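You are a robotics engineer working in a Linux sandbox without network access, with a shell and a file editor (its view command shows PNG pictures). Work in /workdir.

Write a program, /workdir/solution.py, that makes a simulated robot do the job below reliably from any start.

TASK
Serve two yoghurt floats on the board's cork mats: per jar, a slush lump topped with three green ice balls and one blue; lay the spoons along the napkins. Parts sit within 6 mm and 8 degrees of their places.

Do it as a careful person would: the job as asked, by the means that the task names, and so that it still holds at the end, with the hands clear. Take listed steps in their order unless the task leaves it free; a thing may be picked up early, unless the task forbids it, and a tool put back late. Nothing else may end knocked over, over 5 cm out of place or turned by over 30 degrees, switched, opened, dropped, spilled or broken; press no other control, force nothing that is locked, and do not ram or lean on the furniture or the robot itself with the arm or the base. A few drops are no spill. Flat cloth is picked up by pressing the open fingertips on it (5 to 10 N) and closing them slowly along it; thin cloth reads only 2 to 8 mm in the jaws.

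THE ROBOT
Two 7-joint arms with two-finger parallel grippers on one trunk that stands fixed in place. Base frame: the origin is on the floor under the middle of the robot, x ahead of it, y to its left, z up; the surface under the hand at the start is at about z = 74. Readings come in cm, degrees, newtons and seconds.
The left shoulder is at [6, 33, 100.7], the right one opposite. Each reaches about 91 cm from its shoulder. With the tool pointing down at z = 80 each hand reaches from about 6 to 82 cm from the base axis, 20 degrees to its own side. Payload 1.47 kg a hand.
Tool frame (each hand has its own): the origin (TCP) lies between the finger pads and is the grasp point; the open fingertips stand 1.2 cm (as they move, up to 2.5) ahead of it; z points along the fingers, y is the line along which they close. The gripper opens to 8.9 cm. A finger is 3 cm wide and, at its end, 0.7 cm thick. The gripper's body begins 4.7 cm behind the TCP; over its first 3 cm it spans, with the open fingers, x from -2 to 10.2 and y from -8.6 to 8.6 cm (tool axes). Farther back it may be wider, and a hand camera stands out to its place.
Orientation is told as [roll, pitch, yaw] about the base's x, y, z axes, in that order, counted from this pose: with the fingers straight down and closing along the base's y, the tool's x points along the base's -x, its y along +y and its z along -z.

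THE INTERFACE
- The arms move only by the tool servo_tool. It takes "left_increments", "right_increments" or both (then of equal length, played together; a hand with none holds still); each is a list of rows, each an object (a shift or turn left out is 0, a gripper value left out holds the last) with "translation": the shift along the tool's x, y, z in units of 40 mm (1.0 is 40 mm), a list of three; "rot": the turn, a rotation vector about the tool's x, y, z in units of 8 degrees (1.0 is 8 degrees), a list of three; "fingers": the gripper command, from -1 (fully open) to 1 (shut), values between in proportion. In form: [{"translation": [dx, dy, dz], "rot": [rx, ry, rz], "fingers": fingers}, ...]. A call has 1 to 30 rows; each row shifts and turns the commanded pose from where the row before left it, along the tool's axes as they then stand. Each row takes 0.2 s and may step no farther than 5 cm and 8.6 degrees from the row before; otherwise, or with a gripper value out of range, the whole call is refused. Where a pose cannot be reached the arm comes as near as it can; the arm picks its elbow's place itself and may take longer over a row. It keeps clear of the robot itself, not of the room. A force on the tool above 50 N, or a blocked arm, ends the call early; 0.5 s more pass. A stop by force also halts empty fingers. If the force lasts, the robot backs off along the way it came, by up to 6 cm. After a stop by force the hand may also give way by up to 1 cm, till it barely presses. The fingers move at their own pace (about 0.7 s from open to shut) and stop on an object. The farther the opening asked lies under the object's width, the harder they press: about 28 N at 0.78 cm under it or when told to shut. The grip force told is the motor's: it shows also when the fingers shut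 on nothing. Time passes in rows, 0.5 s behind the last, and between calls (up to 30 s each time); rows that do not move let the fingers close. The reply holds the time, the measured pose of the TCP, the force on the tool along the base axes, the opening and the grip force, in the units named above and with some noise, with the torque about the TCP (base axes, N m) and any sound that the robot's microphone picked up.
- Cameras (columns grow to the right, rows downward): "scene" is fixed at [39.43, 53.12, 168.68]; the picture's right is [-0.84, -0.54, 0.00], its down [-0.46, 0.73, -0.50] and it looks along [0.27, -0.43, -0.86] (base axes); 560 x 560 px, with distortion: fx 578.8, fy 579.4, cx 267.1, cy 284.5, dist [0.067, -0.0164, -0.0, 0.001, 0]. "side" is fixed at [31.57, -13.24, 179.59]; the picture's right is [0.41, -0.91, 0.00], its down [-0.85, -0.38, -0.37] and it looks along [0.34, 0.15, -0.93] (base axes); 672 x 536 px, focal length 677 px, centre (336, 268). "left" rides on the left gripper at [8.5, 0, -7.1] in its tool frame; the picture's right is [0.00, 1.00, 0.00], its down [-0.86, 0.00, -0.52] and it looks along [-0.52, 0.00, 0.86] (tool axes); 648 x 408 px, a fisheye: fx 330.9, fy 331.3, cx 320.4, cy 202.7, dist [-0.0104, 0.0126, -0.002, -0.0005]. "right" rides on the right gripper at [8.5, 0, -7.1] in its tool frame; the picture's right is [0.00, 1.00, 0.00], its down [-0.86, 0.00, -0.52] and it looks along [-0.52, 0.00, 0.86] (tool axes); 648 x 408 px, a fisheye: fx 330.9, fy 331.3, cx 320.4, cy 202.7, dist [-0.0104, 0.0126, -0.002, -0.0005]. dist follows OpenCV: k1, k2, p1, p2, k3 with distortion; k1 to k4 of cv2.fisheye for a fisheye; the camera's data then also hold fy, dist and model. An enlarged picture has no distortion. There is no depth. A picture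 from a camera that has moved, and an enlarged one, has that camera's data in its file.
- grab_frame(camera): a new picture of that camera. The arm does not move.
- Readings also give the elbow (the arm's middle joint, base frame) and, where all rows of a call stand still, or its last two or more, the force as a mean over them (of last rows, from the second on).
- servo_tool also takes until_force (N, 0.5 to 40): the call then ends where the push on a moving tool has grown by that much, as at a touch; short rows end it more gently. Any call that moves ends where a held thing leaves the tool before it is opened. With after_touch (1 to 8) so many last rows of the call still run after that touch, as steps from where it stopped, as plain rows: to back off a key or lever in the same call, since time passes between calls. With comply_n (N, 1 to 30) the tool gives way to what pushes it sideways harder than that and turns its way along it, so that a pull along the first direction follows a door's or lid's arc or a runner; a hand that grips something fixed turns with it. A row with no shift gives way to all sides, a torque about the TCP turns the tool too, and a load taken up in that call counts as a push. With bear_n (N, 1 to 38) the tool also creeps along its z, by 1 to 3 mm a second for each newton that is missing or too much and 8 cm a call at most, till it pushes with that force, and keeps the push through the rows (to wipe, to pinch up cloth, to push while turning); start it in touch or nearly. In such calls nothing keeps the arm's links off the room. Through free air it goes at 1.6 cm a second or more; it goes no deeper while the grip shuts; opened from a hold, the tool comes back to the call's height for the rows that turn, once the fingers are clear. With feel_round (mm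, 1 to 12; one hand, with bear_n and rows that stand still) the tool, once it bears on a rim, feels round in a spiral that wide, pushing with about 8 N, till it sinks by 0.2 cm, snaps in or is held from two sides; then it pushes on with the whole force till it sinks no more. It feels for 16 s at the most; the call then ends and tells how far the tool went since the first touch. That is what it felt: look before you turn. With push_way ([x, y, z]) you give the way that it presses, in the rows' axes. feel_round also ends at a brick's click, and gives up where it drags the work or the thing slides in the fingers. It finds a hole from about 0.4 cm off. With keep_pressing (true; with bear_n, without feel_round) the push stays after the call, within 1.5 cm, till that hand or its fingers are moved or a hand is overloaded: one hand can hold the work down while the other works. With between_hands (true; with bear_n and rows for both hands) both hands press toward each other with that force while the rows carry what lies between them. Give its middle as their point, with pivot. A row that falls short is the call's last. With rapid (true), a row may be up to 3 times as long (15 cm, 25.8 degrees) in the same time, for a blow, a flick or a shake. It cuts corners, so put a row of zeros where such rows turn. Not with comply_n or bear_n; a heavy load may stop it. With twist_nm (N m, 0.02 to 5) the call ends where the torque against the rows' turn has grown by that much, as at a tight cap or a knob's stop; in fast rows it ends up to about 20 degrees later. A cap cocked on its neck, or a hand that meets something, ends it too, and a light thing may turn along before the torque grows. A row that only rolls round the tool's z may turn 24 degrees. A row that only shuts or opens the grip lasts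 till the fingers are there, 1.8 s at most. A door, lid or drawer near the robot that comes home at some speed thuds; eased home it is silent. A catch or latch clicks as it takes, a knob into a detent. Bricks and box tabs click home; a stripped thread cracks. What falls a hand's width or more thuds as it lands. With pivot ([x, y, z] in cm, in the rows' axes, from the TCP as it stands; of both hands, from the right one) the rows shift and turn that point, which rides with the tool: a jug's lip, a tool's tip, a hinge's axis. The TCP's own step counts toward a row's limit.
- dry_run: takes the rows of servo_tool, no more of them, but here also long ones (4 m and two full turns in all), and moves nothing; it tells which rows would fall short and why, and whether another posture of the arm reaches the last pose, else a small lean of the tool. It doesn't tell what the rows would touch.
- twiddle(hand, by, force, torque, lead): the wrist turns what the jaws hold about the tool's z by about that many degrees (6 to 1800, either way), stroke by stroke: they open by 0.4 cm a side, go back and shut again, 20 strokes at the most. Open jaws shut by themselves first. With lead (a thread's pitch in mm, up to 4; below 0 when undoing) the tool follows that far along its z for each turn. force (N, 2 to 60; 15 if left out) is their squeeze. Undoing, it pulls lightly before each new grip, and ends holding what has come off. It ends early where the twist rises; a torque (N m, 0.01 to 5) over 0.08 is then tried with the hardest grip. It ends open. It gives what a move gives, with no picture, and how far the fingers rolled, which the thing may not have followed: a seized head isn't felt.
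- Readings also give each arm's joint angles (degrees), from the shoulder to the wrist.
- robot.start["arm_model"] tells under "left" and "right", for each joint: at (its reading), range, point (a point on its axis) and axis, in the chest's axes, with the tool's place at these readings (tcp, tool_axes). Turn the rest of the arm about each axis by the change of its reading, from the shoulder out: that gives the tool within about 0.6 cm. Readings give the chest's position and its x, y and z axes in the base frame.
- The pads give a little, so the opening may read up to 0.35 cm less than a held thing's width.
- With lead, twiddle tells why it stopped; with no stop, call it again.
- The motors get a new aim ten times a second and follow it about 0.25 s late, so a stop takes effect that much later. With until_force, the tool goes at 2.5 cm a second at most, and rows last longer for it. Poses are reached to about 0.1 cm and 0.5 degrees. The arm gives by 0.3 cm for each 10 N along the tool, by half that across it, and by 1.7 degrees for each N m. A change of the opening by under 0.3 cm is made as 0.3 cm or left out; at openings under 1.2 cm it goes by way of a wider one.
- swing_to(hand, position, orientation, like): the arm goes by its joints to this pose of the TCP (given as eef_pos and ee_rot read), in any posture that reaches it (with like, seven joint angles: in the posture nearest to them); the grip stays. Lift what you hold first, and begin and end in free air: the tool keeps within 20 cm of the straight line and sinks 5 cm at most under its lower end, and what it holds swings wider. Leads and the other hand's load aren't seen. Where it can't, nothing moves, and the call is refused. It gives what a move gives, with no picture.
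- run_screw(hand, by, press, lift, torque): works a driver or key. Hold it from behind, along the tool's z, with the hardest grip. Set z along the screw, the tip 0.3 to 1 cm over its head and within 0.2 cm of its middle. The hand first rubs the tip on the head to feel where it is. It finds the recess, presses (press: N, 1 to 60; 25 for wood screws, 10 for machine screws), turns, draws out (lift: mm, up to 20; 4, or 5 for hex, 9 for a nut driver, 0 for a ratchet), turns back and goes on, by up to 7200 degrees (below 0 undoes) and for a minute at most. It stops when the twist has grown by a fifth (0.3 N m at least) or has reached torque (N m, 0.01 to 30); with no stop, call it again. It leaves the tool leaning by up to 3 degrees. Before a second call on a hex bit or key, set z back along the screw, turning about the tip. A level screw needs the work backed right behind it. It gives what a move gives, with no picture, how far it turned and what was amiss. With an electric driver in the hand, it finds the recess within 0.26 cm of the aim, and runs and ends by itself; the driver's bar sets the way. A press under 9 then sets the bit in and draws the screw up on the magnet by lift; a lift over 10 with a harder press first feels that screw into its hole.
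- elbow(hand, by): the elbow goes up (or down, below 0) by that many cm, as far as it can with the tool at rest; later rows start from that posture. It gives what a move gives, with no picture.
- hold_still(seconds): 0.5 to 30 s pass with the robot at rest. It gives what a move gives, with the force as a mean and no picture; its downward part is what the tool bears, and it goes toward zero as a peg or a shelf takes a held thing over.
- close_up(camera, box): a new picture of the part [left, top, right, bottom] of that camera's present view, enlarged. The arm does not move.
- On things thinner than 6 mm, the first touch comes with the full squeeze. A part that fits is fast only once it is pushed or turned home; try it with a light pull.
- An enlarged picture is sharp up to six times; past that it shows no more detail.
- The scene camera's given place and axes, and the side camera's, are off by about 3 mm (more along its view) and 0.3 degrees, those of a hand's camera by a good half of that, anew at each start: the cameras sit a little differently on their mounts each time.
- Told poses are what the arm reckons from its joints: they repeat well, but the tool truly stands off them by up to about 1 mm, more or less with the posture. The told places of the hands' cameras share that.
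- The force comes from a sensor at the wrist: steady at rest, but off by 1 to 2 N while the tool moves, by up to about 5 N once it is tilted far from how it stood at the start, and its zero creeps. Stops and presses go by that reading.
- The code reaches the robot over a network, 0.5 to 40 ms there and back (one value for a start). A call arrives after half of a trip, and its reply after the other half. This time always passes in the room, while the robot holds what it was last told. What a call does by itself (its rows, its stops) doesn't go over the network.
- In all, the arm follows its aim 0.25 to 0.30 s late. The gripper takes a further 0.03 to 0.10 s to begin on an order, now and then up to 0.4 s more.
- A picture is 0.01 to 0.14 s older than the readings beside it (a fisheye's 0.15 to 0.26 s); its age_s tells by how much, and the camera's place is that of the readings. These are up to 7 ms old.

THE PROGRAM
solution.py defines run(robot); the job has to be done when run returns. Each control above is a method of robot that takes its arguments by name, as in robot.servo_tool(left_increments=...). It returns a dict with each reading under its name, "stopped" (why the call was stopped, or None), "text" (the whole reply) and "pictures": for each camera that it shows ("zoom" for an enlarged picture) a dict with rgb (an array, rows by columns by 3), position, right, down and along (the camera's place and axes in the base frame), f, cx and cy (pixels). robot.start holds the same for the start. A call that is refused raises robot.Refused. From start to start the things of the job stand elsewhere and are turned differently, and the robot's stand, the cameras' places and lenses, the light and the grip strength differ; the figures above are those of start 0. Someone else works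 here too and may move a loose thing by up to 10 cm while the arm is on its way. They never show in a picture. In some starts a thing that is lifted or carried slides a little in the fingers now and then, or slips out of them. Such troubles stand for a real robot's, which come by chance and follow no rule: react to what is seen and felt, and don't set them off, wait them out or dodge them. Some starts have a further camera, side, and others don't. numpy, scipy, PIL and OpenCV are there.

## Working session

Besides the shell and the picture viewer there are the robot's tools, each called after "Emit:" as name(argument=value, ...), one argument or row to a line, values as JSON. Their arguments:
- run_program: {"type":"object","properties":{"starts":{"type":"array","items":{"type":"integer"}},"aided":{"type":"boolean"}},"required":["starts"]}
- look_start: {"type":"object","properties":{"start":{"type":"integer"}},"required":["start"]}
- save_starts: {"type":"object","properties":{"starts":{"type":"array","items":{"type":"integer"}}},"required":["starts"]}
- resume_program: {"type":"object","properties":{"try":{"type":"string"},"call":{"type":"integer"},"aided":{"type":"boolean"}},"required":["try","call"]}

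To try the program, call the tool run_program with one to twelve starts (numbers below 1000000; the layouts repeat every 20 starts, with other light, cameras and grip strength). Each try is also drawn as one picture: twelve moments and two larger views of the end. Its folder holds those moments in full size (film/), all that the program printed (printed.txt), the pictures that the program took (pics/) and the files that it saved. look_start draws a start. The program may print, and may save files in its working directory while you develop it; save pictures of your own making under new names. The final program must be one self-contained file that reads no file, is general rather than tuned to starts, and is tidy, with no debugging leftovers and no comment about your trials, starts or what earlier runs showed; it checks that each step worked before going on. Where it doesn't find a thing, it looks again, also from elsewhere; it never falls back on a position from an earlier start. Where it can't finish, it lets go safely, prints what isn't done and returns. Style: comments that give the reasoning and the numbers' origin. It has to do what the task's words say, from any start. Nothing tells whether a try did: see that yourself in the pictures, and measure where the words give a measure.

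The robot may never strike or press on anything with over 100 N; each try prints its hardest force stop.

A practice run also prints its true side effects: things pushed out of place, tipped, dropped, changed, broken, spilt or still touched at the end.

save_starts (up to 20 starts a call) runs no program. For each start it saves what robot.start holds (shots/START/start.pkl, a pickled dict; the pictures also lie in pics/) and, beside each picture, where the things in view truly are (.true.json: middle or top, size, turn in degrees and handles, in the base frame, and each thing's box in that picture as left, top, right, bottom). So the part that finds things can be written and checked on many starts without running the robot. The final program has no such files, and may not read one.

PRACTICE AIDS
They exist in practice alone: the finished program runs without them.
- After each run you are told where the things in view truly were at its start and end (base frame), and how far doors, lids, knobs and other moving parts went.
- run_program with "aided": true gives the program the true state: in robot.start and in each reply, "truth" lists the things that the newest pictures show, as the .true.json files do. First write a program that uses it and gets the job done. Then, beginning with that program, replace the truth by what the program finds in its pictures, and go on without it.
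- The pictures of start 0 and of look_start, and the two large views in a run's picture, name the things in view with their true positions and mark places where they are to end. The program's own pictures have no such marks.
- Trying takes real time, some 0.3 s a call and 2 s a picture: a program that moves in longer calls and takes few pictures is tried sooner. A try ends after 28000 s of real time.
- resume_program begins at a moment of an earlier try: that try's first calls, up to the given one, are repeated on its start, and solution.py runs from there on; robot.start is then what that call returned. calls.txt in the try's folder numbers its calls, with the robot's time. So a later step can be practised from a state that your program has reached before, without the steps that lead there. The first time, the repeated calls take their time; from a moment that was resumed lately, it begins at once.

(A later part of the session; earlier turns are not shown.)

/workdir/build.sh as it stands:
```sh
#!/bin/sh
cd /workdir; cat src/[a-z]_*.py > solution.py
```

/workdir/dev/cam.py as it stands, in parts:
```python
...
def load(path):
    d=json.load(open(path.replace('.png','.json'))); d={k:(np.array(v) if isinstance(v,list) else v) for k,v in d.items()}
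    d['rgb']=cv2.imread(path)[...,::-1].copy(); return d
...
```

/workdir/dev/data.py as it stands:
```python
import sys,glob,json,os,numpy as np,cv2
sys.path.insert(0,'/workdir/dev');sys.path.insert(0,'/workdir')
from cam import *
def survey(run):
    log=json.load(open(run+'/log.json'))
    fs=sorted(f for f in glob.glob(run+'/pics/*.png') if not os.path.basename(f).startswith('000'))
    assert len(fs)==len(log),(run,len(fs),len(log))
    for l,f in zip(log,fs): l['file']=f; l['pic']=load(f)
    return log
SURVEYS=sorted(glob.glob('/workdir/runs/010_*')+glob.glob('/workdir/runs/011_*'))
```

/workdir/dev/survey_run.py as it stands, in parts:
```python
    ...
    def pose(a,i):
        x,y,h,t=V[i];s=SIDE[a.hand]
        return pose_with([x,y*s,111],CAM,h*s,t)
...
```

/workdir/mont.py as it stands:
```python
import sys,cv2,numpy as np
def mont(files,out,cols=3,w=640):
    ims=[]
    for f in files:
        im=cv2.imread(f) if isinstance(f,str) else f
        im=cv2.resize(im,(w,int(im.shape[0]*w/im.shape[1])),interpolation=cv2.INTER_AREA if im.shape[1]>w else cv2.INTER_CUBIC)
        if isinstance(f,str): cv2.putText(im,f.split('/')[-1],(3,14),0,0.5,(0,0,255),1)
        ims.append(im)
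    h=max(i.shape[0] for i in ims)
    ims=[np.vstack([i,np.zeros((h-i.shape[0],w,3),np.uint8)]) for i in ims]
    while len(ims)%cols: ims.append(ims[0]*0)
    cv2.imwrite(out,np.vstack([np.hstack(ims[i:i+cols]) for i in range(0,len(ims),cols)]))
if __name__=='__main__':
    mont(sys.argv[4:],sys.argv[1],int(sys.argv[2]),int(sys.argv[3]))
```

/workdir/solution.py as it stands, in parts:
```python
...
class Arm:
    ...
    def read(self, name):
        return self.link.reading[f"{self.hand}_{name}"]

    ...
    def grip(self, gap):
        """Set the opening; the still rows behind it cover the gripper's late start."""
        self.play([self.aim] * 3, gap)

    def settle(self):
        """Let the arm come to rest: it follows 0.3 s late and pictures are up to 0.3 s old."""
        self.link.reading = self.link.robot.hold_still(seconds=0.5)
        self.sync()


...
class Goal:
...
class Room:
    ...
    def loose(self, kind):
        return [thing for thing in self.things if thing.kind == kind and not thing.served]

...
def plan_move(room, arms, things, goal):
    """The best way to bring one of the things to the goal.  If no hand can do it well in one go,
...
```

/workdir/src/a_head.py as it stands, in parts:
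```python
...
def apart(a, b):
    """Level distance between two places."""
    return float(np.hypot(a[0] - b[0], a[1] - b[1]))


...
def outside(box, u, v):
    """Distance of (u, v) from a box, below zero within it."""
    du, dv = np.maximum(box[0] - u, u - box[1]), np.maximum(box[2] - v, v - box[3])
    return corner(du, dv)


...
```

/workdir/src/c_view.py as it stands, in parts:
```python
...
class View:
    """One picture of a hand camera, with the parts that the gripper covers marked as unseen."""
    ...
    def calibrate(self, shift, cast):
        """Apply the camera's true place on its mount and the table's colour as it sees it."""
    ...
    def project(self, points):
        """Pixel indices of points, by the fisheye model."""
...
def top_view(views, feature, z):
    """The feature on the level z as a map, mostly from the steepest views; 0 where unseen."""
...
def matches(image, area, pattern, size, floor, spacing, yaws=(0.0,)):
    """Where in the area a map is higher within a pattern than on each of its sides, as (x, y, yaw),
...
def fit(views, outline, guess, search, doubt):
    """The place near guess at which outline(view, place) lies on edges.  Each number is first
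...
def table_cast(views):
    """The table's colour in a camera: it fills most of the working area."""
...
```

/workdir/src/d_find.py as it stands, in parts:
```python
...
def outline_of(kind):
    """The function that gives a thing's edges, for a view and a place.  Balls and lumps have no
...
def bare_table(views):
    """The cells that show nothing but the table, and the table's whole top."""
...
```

Emit:
run_program(
  starts=[1,0],
  aided=true,
)

```text
start 1: the program ran to its end; ended at 180 s after 132 calls; force stops 0; side effects: none; picture: runs/012_start1/film.png
truly, at the start (base frame, cm): serving board middle [55.6, 6.2, 74.9], turned -85.0 degrees; glass jar middle [70.2, 34.4, 78.6], turned 3.0 degrees; slush lump middle [52.7, 38.7, 75.7], turned -94.0 degrees; float spoon middle [80.7, -15.7, 76.1], turned -92.0 degrees; green ice ball middle [64.8, -33.3, 75.2], turned -31.0 degrees; green ice ball middle [71.1, -4.5, 75.2], turned -13.0 degrees; green ice ball middle [67.4, -25.3, 75.2], turned 138.0 degrees; blue ice ball middle [42.5, -10.8, 75.2], turned 172.0 degrees; glass jar middle [72.3, 20.5, 78.6], turned 60.0 degrees; slush lump middle [52.1, 30.7, 75.7], turned -94.0 degrees; float spoon middle [80.5, -20.9, 76.1], turned -92.0 degrees; green ice ball middle [70.4, 4.5, 75.2], turned -37.0 degrees; green ice ball middle [69.7, -11.7, 75.2], turned 26.0 degrees; green ice ball middle [70.1, -16.8, 75.2], turned -82.0 degrees; blue ice ball middle [77.5, -35.0, 75.2], turned -4.0 degrees; ice ball mould middle [55.5, -24.0, 74.4], turned -90.0 degrees
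truly, at the end (base frame, cm): serving board middle [55.6, 6.2, 74.9], turned -85.0 degrees; glass jar middle [54.5, 17.1, 79.8], turned -13.0 degrees; slush lump middle [52.7, 38.7, 75.7], turned -94.0 degrees; float spoon middle [80.7, -15.7, 76.1], turned -92.0 degrees; green ice ball middle [64.8, -33.3, 75.2], turned -31.0 degrees; green ice ball middle [71.1, -4.5, 75.2], turned -13.0 degrees; green ice ball middle [67.4, -25.3, 75.2], turned 138.0 degrees; blue ice ball middle [42.5, -10.8, 75.2], turned 172.0 degrees; glass jar middle [68.1, 12.2, 78.6], turned 60.0 degrees; slush lump middle [52.1, 30.7, 75.7], turned -94.0 degrees; float spoon middle [80.5, -20.9, 76.1], turned -92.0 degrees; green ice ball middle [70.4, 4.5, 75.2], turned -37.0 degrees; green ice ball middle [69.7, -11.7, 75.2], turned 26.0 degrees; green ice ball middle [70.1, -16.8, 75.2], turned -82.0 degrees; blue ice ball middle [77.5, -35.0, 75.2], turned -4.0 degrees; slush dish middle [52.4, 34.7, 74.4], turned -94.0 degrees
[0 t0] clear 8.88 8.88 
[8 t28] survey [ 55.63   6.15  75.75 275.3 ] [2, 2, 6, 2, 2]
[8 t28] plan jar 1 left [70.21 34.42 78.6   0.  ] 0.0 0.0 0.0 -0.0
[10 t50] took [70.21 34.49 78.6   0.  ] [-0.01  0.    1.15] 7.79 27.4
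[11 t56] board [ 55.66   6.14  75.76 275.37]
[11 t62] release [ 54.66  17.11  80.97 -14.9    0.     0.1 ] 7.79 27.2 [-0.2 -0.2 -2.2]
[12 t70] after jar 1
[12 t70] plan jar 2 left [72.38 20.51 78.6   0.  ] 0.0 345.0 0.0 -0.0
Looking again: the jar is not where it was.
[14 t76] clear 8.84 8.88 
[22 t105] survey [55.06 12.14 75.72 95.41] [2, 2, 6, 2, 2]
Looking again: no jar can be reached.
[22 t105] clear 8.84 8.88 
[30 t136] survey [55.06 12.13 75.72 95.46] [2, 2, 6, 2, 2]
Looking again: no jar can be reached.
[30 t136] clear 8.84 8.88 
[38 t168] survey [55.05 12.12 75.72 95.46] [2, 2, 6, 2, 2]
Looking again: no jar can be reached.
[38 t168] clear 8.84 8.88 
Not done: jar 2, lump in jar 1, lump in jar 2, green ball in jar 1, green ball in jar 1, green ball in jar 1, blue ball in jar 1, green ball in jar 2, green ball in jar 2, green ball in jar 2, blue ball in jar 2, spoon 1, spoon 2

start 0: the program ran to its end; ended at 515 s after 362 calls; force stops 0; side effects: none; picture: runs/012_start0/film.png
truly, at the start (base frame, cm): serving board middle [72.7, 3.4, 74.9], turned 95.0 degrees; glass jar middle [70.4, 43.0, 78.6], turned -114.0 degrees; slush lump middle [56.8, 40.8, 75.7], turned -79.0 degrees; float spoon middle [76.9, -18.6, 76.1], turned -97.0 degrees; green ice ball middle [54.2, 3.0, 75.2], turned 37.0 degrees; green ice ball middle [52.5, -37.7, 75.2], turned 174.0 degrees; green ice ball middle [57.3, -3.5, 75.2], turned 18.0 degrees; blue ice ball middle [52.1, -6.5, 75.2], turned -139.0 degrees; glass jar middle [55.7, 18.6, 78.6], turned -150.0 degrees; slush lump middle [58.3, 33.0, 75.7], turned -79.0 degrees; float spoon middle [76.2, -23.8, 76.1], turned -97.0 degrees; green ice ball middle [59.5, 7.4, 75.2], turned 148.0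 degrees; green ice ball middle [59.8, -10.2, 75.2], turned 175.0 degrees; green ice ball middle [66.6, -39.6, 75.2], turned -160.0 degrees; blue ice ball middle [40.4, -5.1, 75.2], turned -157.0 degrees; ice ball mould middle [60.5, -24.0, 74.4], turned -90.0 degrees
truly, at the end (base frame, cm): serving board middle [72.7, 3.4, 74.9], turned 95.0 degrees; glass jar middle [72.4, 8.4, 79.8], turned -144.0 degrees; slush lump middle [74.7, -7.6, 79.9], turned -89.0 degrees; float spoon middle [76.9, -18.6, 76.1], turned -97.0 degrees; green ice ball middle [72.3, -6.0, 82.2], turned 8.0 degrees; green ice ball middle [75.4, -8.6, 82.4], turned 97.0 degrees; green ice ball middle [75.2, -5.8, 82.3], turned -37.0 degrees; blue ice ball middle [73.7, -7.4, 83.5], turned 52.0 degrees; glass jar middle [73.8, -7.4, 79.8], turned 180.0 degrees; slush lump middle [72.5, 8.5, 79.9], turned -92.0 degrees; float spoon middle [76.2, -23.8, 76.1], turned -97.0 degrees; green ice ball middle [70.8, 7.2, 82.4], turned 162.0 degrees; green ice ball middle [73.7, 7.3, 82.4], turned -154.0 degrees; green ice ball middle [72.0, -8.3, 82.2], turned 36.0 degrees; blue ice ball middle [40.4, -5.1, 75.2], turned -157.0 degrees; slush dish middle [57.6, 36.9, 74.4], turned -79.0 degrees
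4  75.2    0.01] [-0.02  0.    1.68] 2.12 2.3
[47 t307] inhand [-0.02  0.    1.68] [-0.03 -0.08  1.72] 0.88 0.53
[47 t307] rim [-0.01 -0.05  0.    0.  ] 0.85 1.0
[47 t312] release [72.53 -8.72 87.3  15.    8.1   0.2 ] 2.12 1.9 [ 0.3 -0.3 -0.3]
[48 t319] after green ball in jar 1
[48 t319] plan green ball in jar 1 right [ 66.61 -39.56  75.2   -0.  ] None 0.0 0.0 -0.45
[50 t332] took [ 66.64 -39.54  75.2    0.  ] [-0.03  0.    1.68] 2.12 1.7
[51 t338] inhand [-0.03  0.    1.68] [-0.06 -0.02  1.73] 0.91 0.55
[51 t338] rim [ 0.   -0.02 -0.    0.  ] 0.91 0.9
[51 t344] release [74.56 -8.61 87.4  14.7  15.7   0.2 ] 2.12 2.0 [ 0.1 -0.1 -0.2]
[52 t349] after green ball in jar 1
[52 t349] plan green ball in jar 1 right [54.2   2.97 75.2  -0.  ] None 30.0 0.0 -0.12
[54 t363] took [54.18  3.   75.2   0.01] [0.   0.   1.69] 2.12 1.5
[55 t368] inhand [0.   0.   1.69] [ 0.01 -0.04  1.71] 0.81 0.53
[55 t368] rim [-0.   -0.04  0.    0.  ] 0.87 1.0
[55 t374] release [72.21 -6.3  87.26 15.    7.9  -0.  ] 2.12 2.3 [ 0.  -0.3  0.1]
[56 t380] after green ball in jar 1
[56 t380] plan blue ball in jar 1 right [52.12 -6.45 75.2   0.  ] None 30.0 0.0 -0.45
[58 t393] took [52.08 -6.41 75.2  -0.03] [0.04 0.   1.73] 2.16 1.6
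[59 t398] inhand [0.04 0.   1.73] [0.03 0.04 1.77] 0.73 0.55
[59 t398] rim [ 0.02  0.04 -0.    0.  ] 0.96 0.82
[59 t404] release [74.32 -6.15 87.41 15.   16.    0.3 ] 2.16 1.9 [-0.2 -0.2  0.4]
[60 t409] after blue ball in jar 1
[60 t409] plan green ball in jar 2 left [59.5   7.49 75.2  -0.  ] None 330.0 0.0 -0.11
[62 t428] took [59.48  7.5  75.2   0.03] [-0.03  0.    1.71] 2.12 2.2
[63 t433] inhand [-0.03  0.    1.71] [-0.03 -0.14  1.73] 0.82 0.55
[63 t433] rim [-0.18  0.1   0.    0.  ] 0.72 1.0
[63 t438] release [ 70.9    7.4   87.27 -15.2    7.9    0.1 ] 2.12 2.0 [-1.1  0.4  0.4]
[64 t444] after green ball in jar 2
[64 t444] plan green ball in jar 2 left [ 59.71 -10.17  75.2   -0.02] None 315.0 8.0 -0.51
[66 t457] took [ 59.75 -10.14  75.2    0.01] [-0.19  0.    1.74] 2.16 1.8
[67 t463] inhand [-0.19  0.    1.74] [-0.21 -0.02  1.82] 0.97 0.58
[67 t463] rim [ 0.18 -0.09  0.    0.  ] 0.79 0.93
[67 t468] release [ 73.55   7.38  87.28 -14.8    8.1   -0.  ] 2.16 1.3 [-0.8  0.3  0.6]
[68 t474] after green ball in jar 2
Looking again: no green is in view.
[68 t474] clear 8.84 8.88 
[76 t504] survey [72.68  3.51 75.72 95.31] [2, 2, 5, 2, 2]
Looking again: no green is in view.
[76 t504] clear 8.84 8.88 
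Not done: green ball in jar 2, blue ball in jar 2, spoon 1, spoon 2
```

```bash
cd /workdir; head -50 runs/012_start0/printed.txt; ls runs/012_start0; ls runs/012_start0/pics | wc -l
```

```text
[0 t0] clear 8.88 8.88 
[8 t28] survey [72.74  3.51 75.71 95.34] [2, 2, 6, 2, 2]
[8 t28] plan jar 1 right [55.77 18.68 78.6   0.  ] 8.0 45.0 8.0 -0.67
[10 t52] took [55.7  18.64 78.6   0.  ] [0.04 0.   1.08] 7.92 27.5
[11 t60] board [72.7   3.49 75.71 95.4 ]
[11 t66] release [73.62 -7.44 80.86 14.7   8.    0.1 ] 7.92 28.7 [-0.2  0.1 -2.1]
[12 t74] after jar 1
[12 t74] plan jar 2 left [70.42 43.05 78.6   0.  ] 8.0 15.0 8.0 -0.45
[14 t94] took [70.4  42.96 78.6   0.  ] [0.04 0.   1.06] 7.75 27.9
[15 t101] board [72.71  3.47 75.73 95.3 ]
[15 t107] release [ 72.16   8.54  80.87 -14.9    8.1   -0.3 ] 7.75 28.4 [-0.4  0.2 -1.7]
[16 t115] after jar 2
[16 t115] plan lump in jar 1 left [56.7  40.85 75.75  0.04] 24.0 345.0 24.0 -4.06
[18 t128] took [56.77 40.84 75.75  0.03] [-0.18  0.    2.41] 4.76 4.5
[19 t135] inhand [-0.18  0.    2.41] [-0.26  0.    2.48] 0.62 0.7
[19 t135] rim [-0.    0.16 -0.01  0.  ] 0.98 0.75
[19 t140] release [ 73.15  -6.82  87.33 -29.8   24.    -0.  ] 4.76 3.8 [-1.2  1.4  0.5]
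[20 t146] after lump in jar 1
[20 t146] plan lump in jar 2 left [58.25 33.05 75.75  0.04] 8.0 0.0 8.0 -0.45
[22 t160] took [58.3  32.97 75.75  0.02] [0.   0.   2.22] 4.76 4.2
[23 t166] inhand [0.   0.   2.22] [-0.01 -0.04  2.21] 0.76 0.63
[23 t166] rim [ 0.05  0.03 -0.    0.  ] 0.8 0.75
[23 t171] release [ 72.06   8.58  87.07 -15.3    7.9   -0.2 ] 4.76 3.9 [-0.8  0.2 -0.2]
[24 t177] after lump in jar 2
[24 t177] plan green ball in jar 1 right [57.21 -3.48 75.2  -0.  ] None 30.0 0.0 -0.11
   servo: stopped in row 3 (right hand): the held thing left the tool; the commanded pose is now the measured one [] 195.3
[26 t196] took [57.18 -3.55 75.2   0.  ] [-0.01  0.    1.77] 2.12 1.1
Looking again: the green slipped out of the fingers.
[26 t199] clear 8.88 2.12 
   servo: None ['heard: thud'] 201.2
[34 t227] survey [72.7   3.52 75.71 95.29] [2, 2, 6, 2, 2]
[34 t227] plan green ball in jar 1 right [57.22 -3.41 75.2  -0.02] None 30.0 0.0 -0.11
   servo: stopped in row 3 (right hand): the held thing left the tool; the commanded pose is now the measured one [] 246.8
[36 t248] took [57.23 -3.46 75.2  -0.03] [0.   0.   1.65] 2.12 1.4
Looking again: the green slipped out of the fingers.
[36 t252] clear 8.88 2.12 
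[44 t280] survey [72.7   3.5  75.71 95.32] [2, 2, 5, 2, 2]
[44 t280] plan green ball in jar 1 right [ 52.51 -37.74  75.2    0.03] None 0.0 0.0 -0.11
[46 t301] took [ 52.6  -37.74  75.2    0.01] [-0.02  0.    1.68] 2.12 2.3
[47 t307] inhand [-0.02  0.    1.68] [-0.03 -0.08  1.72] 0.88 0.53
[47 t307] rim [-0.01 -0.05  0.    0.  ] 0.85 1.0
[47 t312] release [72.53 -8.72 87.3  15.    8.1   0.2 ] 2.12 1.9 [ 0.3 -0.3 -0.3]
[48 t319] after green ball in jar 1
[48 t319] plan green ball in jar 1 right [ 66.61 -39.56  75.2   -0.  ] None 0.0 0.0 -0.45
[50 t332] took [ 66.64 -39.54  75.2    0.  ] [-0.03  0.    1.68] 2.12 1.7
[51 t338] inhand [-0.03  0.    1.68] [-0.06 -0.02  1.73] 0.91 0.55
[51 t338] rim [ 0.   -0.02 -0.    0.  ] 0.91 0.9
[51 t344] release [74.56 -8.61 87.4  14.7  15.7   0.2 ] 2.12 2.0 [ 0.1 -0.1 -0.2]
[52 t349] after green ball in jar 1
[52 t349] plan green ball in jar 1 right [54.2   2.97 75.2  -0.  ] None 30.0 0.0 -0.12
calls.txt
film
film.png
log.json
pics
printed.txt
solution.py
160
```

View /workdir/runs/012_start0/film.png

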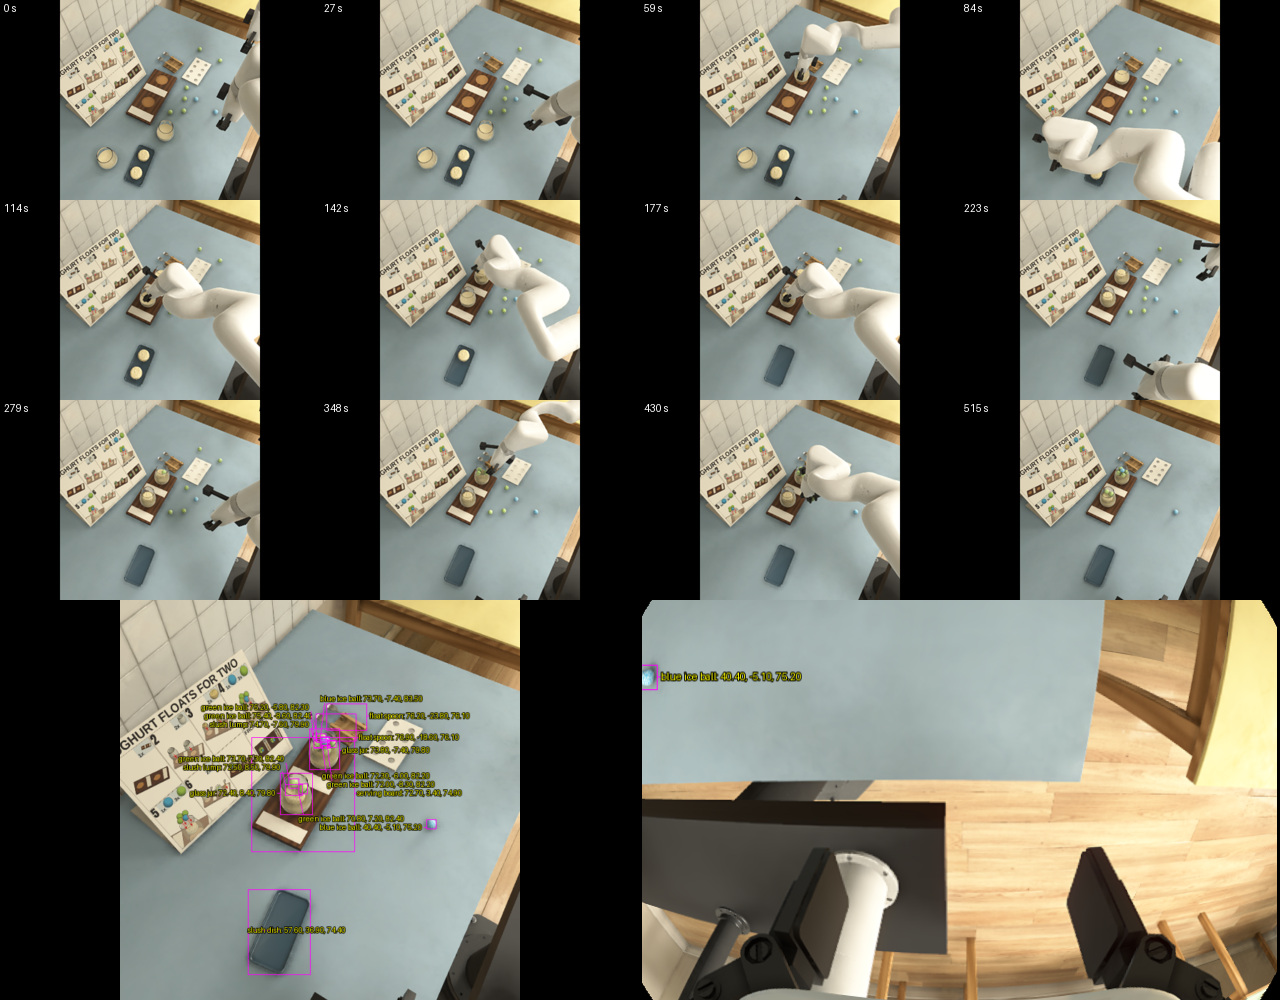

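```bash
cd /workdir; cat > dev/x1.py <<'E'

def run(robot):
  try:
    job=DevJob(robot);job.clear_hands();job.survey();room=job.room
    for n in range(3):
        g=Goal(np.r_[room.loose('green')[n].place[:3],0])
        plan=plan_move(room,job.arms,[room.loose('green')[n]],g)
        if n==0:
            a=plan.arm
            for ask in (2.05,1.9):
                a.grip(4.0);a.grip(ask);a.settle();print('empty',ask,a.gap,a.read('grip_force'))
        try: job.take(plan)
        except Trouble as e: print(e)
        a=plan.arm
        for ask in (2.15,2.05,1.95,1.85,1.7)+((0.,) if n==2 else ()):
            a.grip(3.2);a.grip(ask);a.settle();g1=(a.gap,a.read('grip_force'));a.settle();print(a.hand,ask,g1,a.gap,a.read('grip_force'))
        job.load=None;a.grip(4.0);job.clear_hands()
    for slot in job.slots[-2:]:
        job.serve(slot)
  except Exception: traceback.print_exc(file=__import__('sys').stdout)
  json.dump(LOG, open('log.json', 'w'))
E
./build.sh dev; cat dev/x1.py >> solution.py
```

```text
(no output)
```

Emit:
run_program(
  starts=[3],
  aided=true,
)

```text
start 3: the program ran to its end; ended at 265 s after 175 calls; force stops 0; side effects: fl green2 broken; picture: runs/013_start3/film.png
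truly, at the start (base frame, cm): serving board middle [59.8, 4.4, 74.9], turned -92.0 degrees; glass jar middle [60.1, 30.2, 78.6], turned -101.0 degrees; slush lump middle [43.6, 30.7, 75.7], turned -95.0 degrees; float spoon middle [73.1, -20.2, 76.1], turned -104.0 degrees; green ice ball middle [41.2, -13.8, 75.2], turned -170.0 degrees; green ice ball middle [34.8, -18.7, 75.2], turned -136.0 degrees; green ice ball middle [83.4, -5.8, 75.2], turned 91.0 degrees; blue ice ball middle [40.3, -36.3, 75.2], turned 58.0 degrees; glass jar middle [76.8, 26.4, 78.6], turned -22.0 degrees; slush lump middle [42.9, 22.7, 75.7], turned -95.0 degrees; float spoon middle [71.8, -25.2, 76.1], turned -104.0 degrees; green ice ball middle [70.5, -4.4, 75.2], turned -51.0 degrees; green ice ball middle [42.2, 7.1, 75.2], turned 115.0 degrees; green ice ball middle [73.2, 14.6, 75.2], turned -105.0 degrees; blue ice ball middle [75.6, -7.7, 75.2], turned -71.0 degrees; slush dish middle [43.2, 26.7, 74.4], turned -95.0 degrees
truly, at the end (base frame, cm): serving board middle [59.8, 4.4, 74.9], turned -92.0 degrees; glass jar middle [60.1, 30.2, 78.6], turned -101.0 degrees; slush lump middle [43.6, 30.7, 75.7], turned -95.0 degrees; float spoon middle [32.1, 0.1, 74.5], turned 0.0 degrees; green ice ball middle [41.2, -13.8, 75.2], turned -170.0 degrees; green ice ball middle [34.9, -18.7, 74.6], turned -136.0 degrees; green ice ball middle [83.4, -5.8, 75.2], turned 91.0 degrees; blue ice ball middle [40.3, -36.3, 75.2], turned 58.0 degrees; glass jar middle [76.8, 26.4, 78.6], turned -22.0 degrees; slush lump middle [42.9, 22.7, 75.7], turned -95.0 degrees; float spoon middle [59.8, 7.5, 76.2], turned 89.0 degrees; green ice ball middle [70.5, -4.4, 75.1], turned -51.0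 degrees; green ice ball middle [42.2, 7.1, 75.2], turned 115.0 degrees; green ice ball middle [73.2, 14.6, 75.2], turned -105.0 degrees; blue ice ball middle [75.6, -7.7, 75.2], turned -71.0 degrees; slush dish middle [43.2, 26.7, 74.4], turned -95.0 degrees
[0 t0] clear 8.88 8.88 
[8 t29] survey [59.96 10.51 75.7  88.46] [2, 2, 6, 2, 2]
empty 2.05 2.08 0.0
empty 1.9 1.89 0.1
the green is not where it was
right 2.15 (2.16, 0.1) 2.16 0.1
right 2.05 (2.04, 0.0) 2.04 0.1
right 1.95 (1.96, 0.0) 1.96 0.1
right 1.85 (1.85, 0.1) 1.85 0.2
right 1.7 (1.64, 0.2) 1.64 0.1
[10 t77] clear 8.88 3.96 
[12 t96] took [70.49 -4.35 75.2  -0.  ] [-0.2   0.    1.73] 2.12 1.4
   servo: stopped in row 3 (right hand): the held thing left the tool; the commanded pose is now the measured one [] 99.7
right 2.15 (2.12, 0.3) 2.12 0.2
right 2.05 (2.04, 0.8) 2.04 0.6
right 1.95 (2.0, 1.4) 2.0 1.1
right 1.85 (1.92, 1.9) 1.92 2.4
right 1.7 (1.85, 3.7) 1.85 3.0
[12 t123] clear 8.88 4.0 
[14 t148] took [ 34.89 -18.7   75.2    0.  ] [0.03 0.   1.66] 2.08 2.3
left 2.15 (2.2, 0.3) 2.2 1.0
left 2.05 (2.12, 1.8) 2.12 1.7
left 1.95 (2.08, 2.3) 2.08 2.4
left 1.85 (2.0, 3.8) 2.0 3.5
left 1.7 (1.92, 5.7) 1.92 6.0
left 0.0 (0.85, 27.6) 0.85 28.4
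[14 t180] clear 3.96 8.88 
[14 t186] plan spoon 1 right [ 71.85 -25.31  76.1  255.91] (-2.8, 90.0, -8.0, 0.0) 90.0 -8.0 -1.67
[16 t205] took [ 71.77 -25.21  76.1  255.71] [2.82 0.   2.01] 1.08 27.5
[17 t215] board None
[17 t222] release [ 62.36   7.43  78.58 178.6   -8.    -0.2 ] 1.08 27.3 [0.1 0.2 0.5]
[18 t231] after spoon 1
[18 t231] plan spoon 2 right [ 73.15 -20.19  76.1  255.99] (-2.8, 90.0, 0.0, 0.0) 90.0 0.0 -12.06
[20 t251] took [ 73.05 -20.19  76.1  255.59] [2.81 0.   2.06] 1.08 27.7
[20 t262] release [32.13 -2.8  76.58 89.8   0.2  -0.  ] 1.08 27.8 [0.  0.  0.4]
```

```bash
cd /workdir/dev; cat > d2.py <<'E'
from data import *
import lib as S,time
from mont import mont
np.set_printoptions(precision=2,suppress=True,linewidth=220)
NAME={'glass jar':'jar','slush lump':'lump','green ice ball':'green','blue ice ball':'blue','float spoon':'spoon','serving board':'board'}
def getlog(run):
    run=run if run.startswith('/') else '/workdir/runs/'+run
    log=json.load(open(run+'/log.json'))
    fs=sorted(f for f in glob.glob(run+'/pics/*.png') if not os.path.basename(f).startswith('000'))
    assert len(fs)==len(log),(run,len(fs),len(log))
    tun={}
    for l,f in zip(log,fs):
        l['file']=f
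        if l['tuning']: tun[l['hand']]=l['tuning']
    for l in log: l['tuning']=tun.get(l['hand'])
    return log
def view(l,cal=True):
    v=S.View(load(l['file']),np.array(l['pose']),l['gap'])
    return v.calibrate(*map(np.array,l['tuning'])) if cal else v
def sweep(log,i=0):
    out=[]
    for h in S.HANDS:
        vs=[view(l,False) for l in log[i:i+8] if l['hand']==h]
        f=S.fit(vs,S.finger_outline,[0,0,0],[.5,.5,.5],[.3,.3,.3]);c=S.table_cast(vs)
        out+=[v.calibrate(f.place,c) for v in vs]
    return out
def truths(l,kind): return [np.r_[t['centre'],t['yaw']] for t in l['truth'] or [] if NAME.get(t['name'])==kind]
def crop(v,p,r,size=300):
    c=v.project(np.array(p[:3],float));k=r*v.picture['f']/np.linalg.norm(v.eye-p[:3]);s=size/(2*k)
    M=np.array([[s,0,size/2-s*c[0]],[0,s,size/2-s*c[1]]])
    im=cv2.warpAffine(np.asarray(v.picture['rgb'])[...,::-1].copy(),M,(size,size),flags=cv2.INTER_CUBIC)
    def draw(edges,col=(0,0,255)):
        for e in edges:
            for q in v.project(e.points)[::2]: cv2.circle(im,tuple(np.rint(M@np.r_[q,1]).astype(int)),1,col,-1)
    return im,draw
E
python3 - <<'E'
from d2 import *
log=getlog('013_start3')
for i,l in enumerate(log[8:],8): print(i,l['by'][:3],[ (t['centre'],t['size']) for t in l['truth'] if 'green' in t['name'] and (abs(t['centre'][0]-70.5)<.3 or abs(t['centre'][0]-34.9)<.3)])
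vs=sweep(log);bare,area=S.bare_table(vs)
def pattern(u, v):
    edge = S.outside(S.BOARD, u, v)
    paper = np.min([S.outside(box, u, v) for box in S.NAPKINS], 0) < 0.0
    return (edge < 0.0) & ~paper, paper | ((edge > 0.0) & (edge < 1.0))
image = np.clip((S.top_view(vs, "red", S.BOARD_TOP) - 0.12) / 0.2, 0.0, 1.0)
for x,y,yaw in S.matches(image, area, pattern, 18.5, 0.3, 5.0, np.arange(0, 360, 8.0))[:3]:
    print(x,y,yaw,S.fit(vs, S.outline_of("board"), [x,y,75.7,yaw], (1.5,1.5, 0.0, 6),(1.0, 1.0, 0.01, 5.0)))
mont([log[8]['file'],log[9]['file'],np.dstack([np.uint8(image*255)[::-1,::-1]]*3)],'/workdir/m.png',3,500)
E
```

```text
8 ['look', 'take', 'take'] [([34.8, -18.7, 75.2], [2.4, 2.4, 2.4]), ([70.5, -4.4, 75.2], [2.4, 2.4, 2.4])]
9 ['look', 'take', 'take'] [([34.8, -18.7, 75.2], [2.4, 2.4, 2.4]), ([70.5, -4.4, 75.2], [2.4, 2.4, 2.4])]
10 ['look', 'take', 'take'] [([34.8, -18.7, 75.2], [2.4, 2.4, 2.4]), ([70.5, -4.4, 75.2], [2.4, 2.4, 2.4])]
11 ['look', 'take', 'take'] [([34.8, -18.7, 75.2], [2.4, 2.4, 2.4]), ([70.5, -4.4, 75.2], [2.4, 2.4, 2.4])]
12 ['look', 'take', 'take'] [([34.8, -18.7, 75.2], [2.4, 2.4, 2.4]), ([70.5, -4.4, 75.1], [2.4, 2.4, 2.4])]
13 ['look', 'take', 'take'] [([34.8, -18.7, 75.2], [2.4, 2.4, 2.4]), ([70.5, -4.4, 75.1], [2.4, 2.4, 2.4])]
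14 ['look', 'take', 'take'] [([34.9, -18.7, 74.6], [2.4, 2.4, 2.4]), ([70.5, -4.4, 75.1], [2.4, 2.4, 2.4])]
15 ['look', 'take', 'take'] [([34.9, -18.7, 74.6], [2.4, 2.4, 2.4]), ([70.5, -4.4, 75.1], [2.4, 2.4, 2.4])]
16 ['look', 'put_on_board', 'serve'] [([34.9, -18.7, 74.6], [2.4, 2.4, 2.4]), ([70.5, -4.4, 75.1], [2.4, 2.4, 2.4])]
17 ['look', 'overlook', 'serve'] [([34.9, -18.7, 74.6], [2.4, 2.4, 2.4]), ([70.5, -4.4, 75.1], [2.4, 2.4, 2.4])]
18 ['look', 'take', 'take'] [([34.9, -18.7, 74.6], [2.4, 2.4, 2.4]), ([70.5, -4.4, 75.1], [2.4, 2.4, 2.4])]
19 ['look', 'take', 'take'] [([34.9, -18.7, 74.6], [2.4, 2.4, 2.4]), ([70.5, -4.4, 75.1], [2.4, 2.4, 2.4])]
60.0 9.75 88.0 Fit(place=array([59.96, 10.51, 75.7 , 88.46]), agree=np.float64(0.6807563959955506), weakest=np.float64(0.0), cover=np.float64(0.9540229885057471))
60.0 4.5 272.0 Fit(place=array([ 59.8 ,   4.51,  75.7 , 268.48]), agree=np.float64(0.9522852837769965), weakest=np.float64(0.8342245989304813), cover=np.float64(1.0))
55.0 4.75 264.0 Fit(place=array([ 56.04,   4.62,  75.71, 268.39]), agree=np.float64(0.42570281124497994), weakest=np.float64(0.20418848167539266), cover=np.float64(0.9396551724137931))
```

View /workdir/m.png

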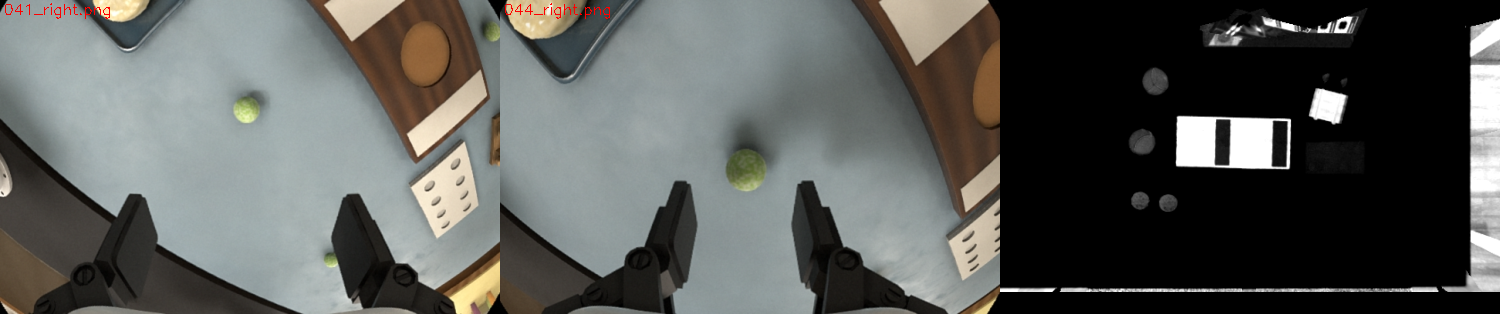

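```bash
cd /workdir/dev; python3 - <<'E'
from d2 import *
log=getlog('012_start0');ims=[]
for i,l in enumerate(log):
    if 'overlook' in l['by']:
        v=view(l);J=min(truths(l,'jar'),key=lambda t:S.apart(t,v.eye))
        im,draw=crop(v,J+[0,0,3,0],5.2,380);ims.append(im)
        f=S.fit([v],S.outline_of('jar'),np.r_[J[:3],0],(.6,.6,0,0),(1,1,.02,.04))
        print(i,l['hand'],v.pose[3:5].round(),(f.place-J)[:2],round(f.agree,2),[(k[0],(t-J)[:3]) for k in ('lump','green','blue') for t in truths(l,k) if S.apart(t,J)<3])
mont(ims[:8],'/workdir/m.png',4,380)
E
```

```text
11 right [15. 24.] [0.03 0.02] 0.98 []
15 left [-15.  24.] [0.01 0.1 ] 0.98 []
19 left [-30.  24.] [0.03 0.07] 0.97 [('l', array([ 0.9, -0.2,  0.1]))]
23 left [-15.  24.] [-0.03  0.08] 0.97 [('l', array([0.1, 0.1, 0.1]))]
47 right [15. 24.] [0.01 0.05] 0.97 [('l', array([ 0.9, -0.2,  0.1])), ('g', array([ 1.9, -0.6,  2.6])), ('g', array([1.2, 1.7, 2.5]))]
51 right [15. 24.] [0.   0.06] 0.97 [('l', array([ 0.9, -0.2,  0.1])), ('g', array([ 1.9, -0.5,  2.6])), ('g', array([1.2, 1.7, 2.5])), ('g', array([-1.9, -0.8,  2.5]))]
55 right [15. 24.] [0.   0.07] 0.98 [('l', array([ 0.9, -0.2,  0.1])), ('g', array([-1.5,  1.4,  2.4])), ('g', array([ 1.6, -1.2,  2.6])), ('g', array([1.3, 1.5, 2.5])), ('g', array([-1.8, -0.9,  2.4]))]
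59 right [15. 24.] [-0.01  0.04] 0.97 [('l', array([ 0.9, -0.2,  0.1])), ('g', array([-1.5,  1.4,  2.4])), ('g', array([ 1.6, -1.2,  2.6])), ('g', array([1.4, 1.6, 2.5])), ('g', array([-1.8, -0.9,  2.4])), ('b', array([-0.1,  0. ,  3.7]))]
63 left [-15.  24.] [-0.03  0.08] 0.97 [('l', array([0.1, 0.1, 0.1])), ('g', array([-1.6, -1.2,  2.6]))]
67 left [-15.  24.] [-0.04  0.1 ] 0.95 [('l', array([0.1, 0.1, 0.1])), ('g', array([-1.6, -1.2,  2.6])), ('g', array([ 1.3, -1.1,  2.6]))]
```

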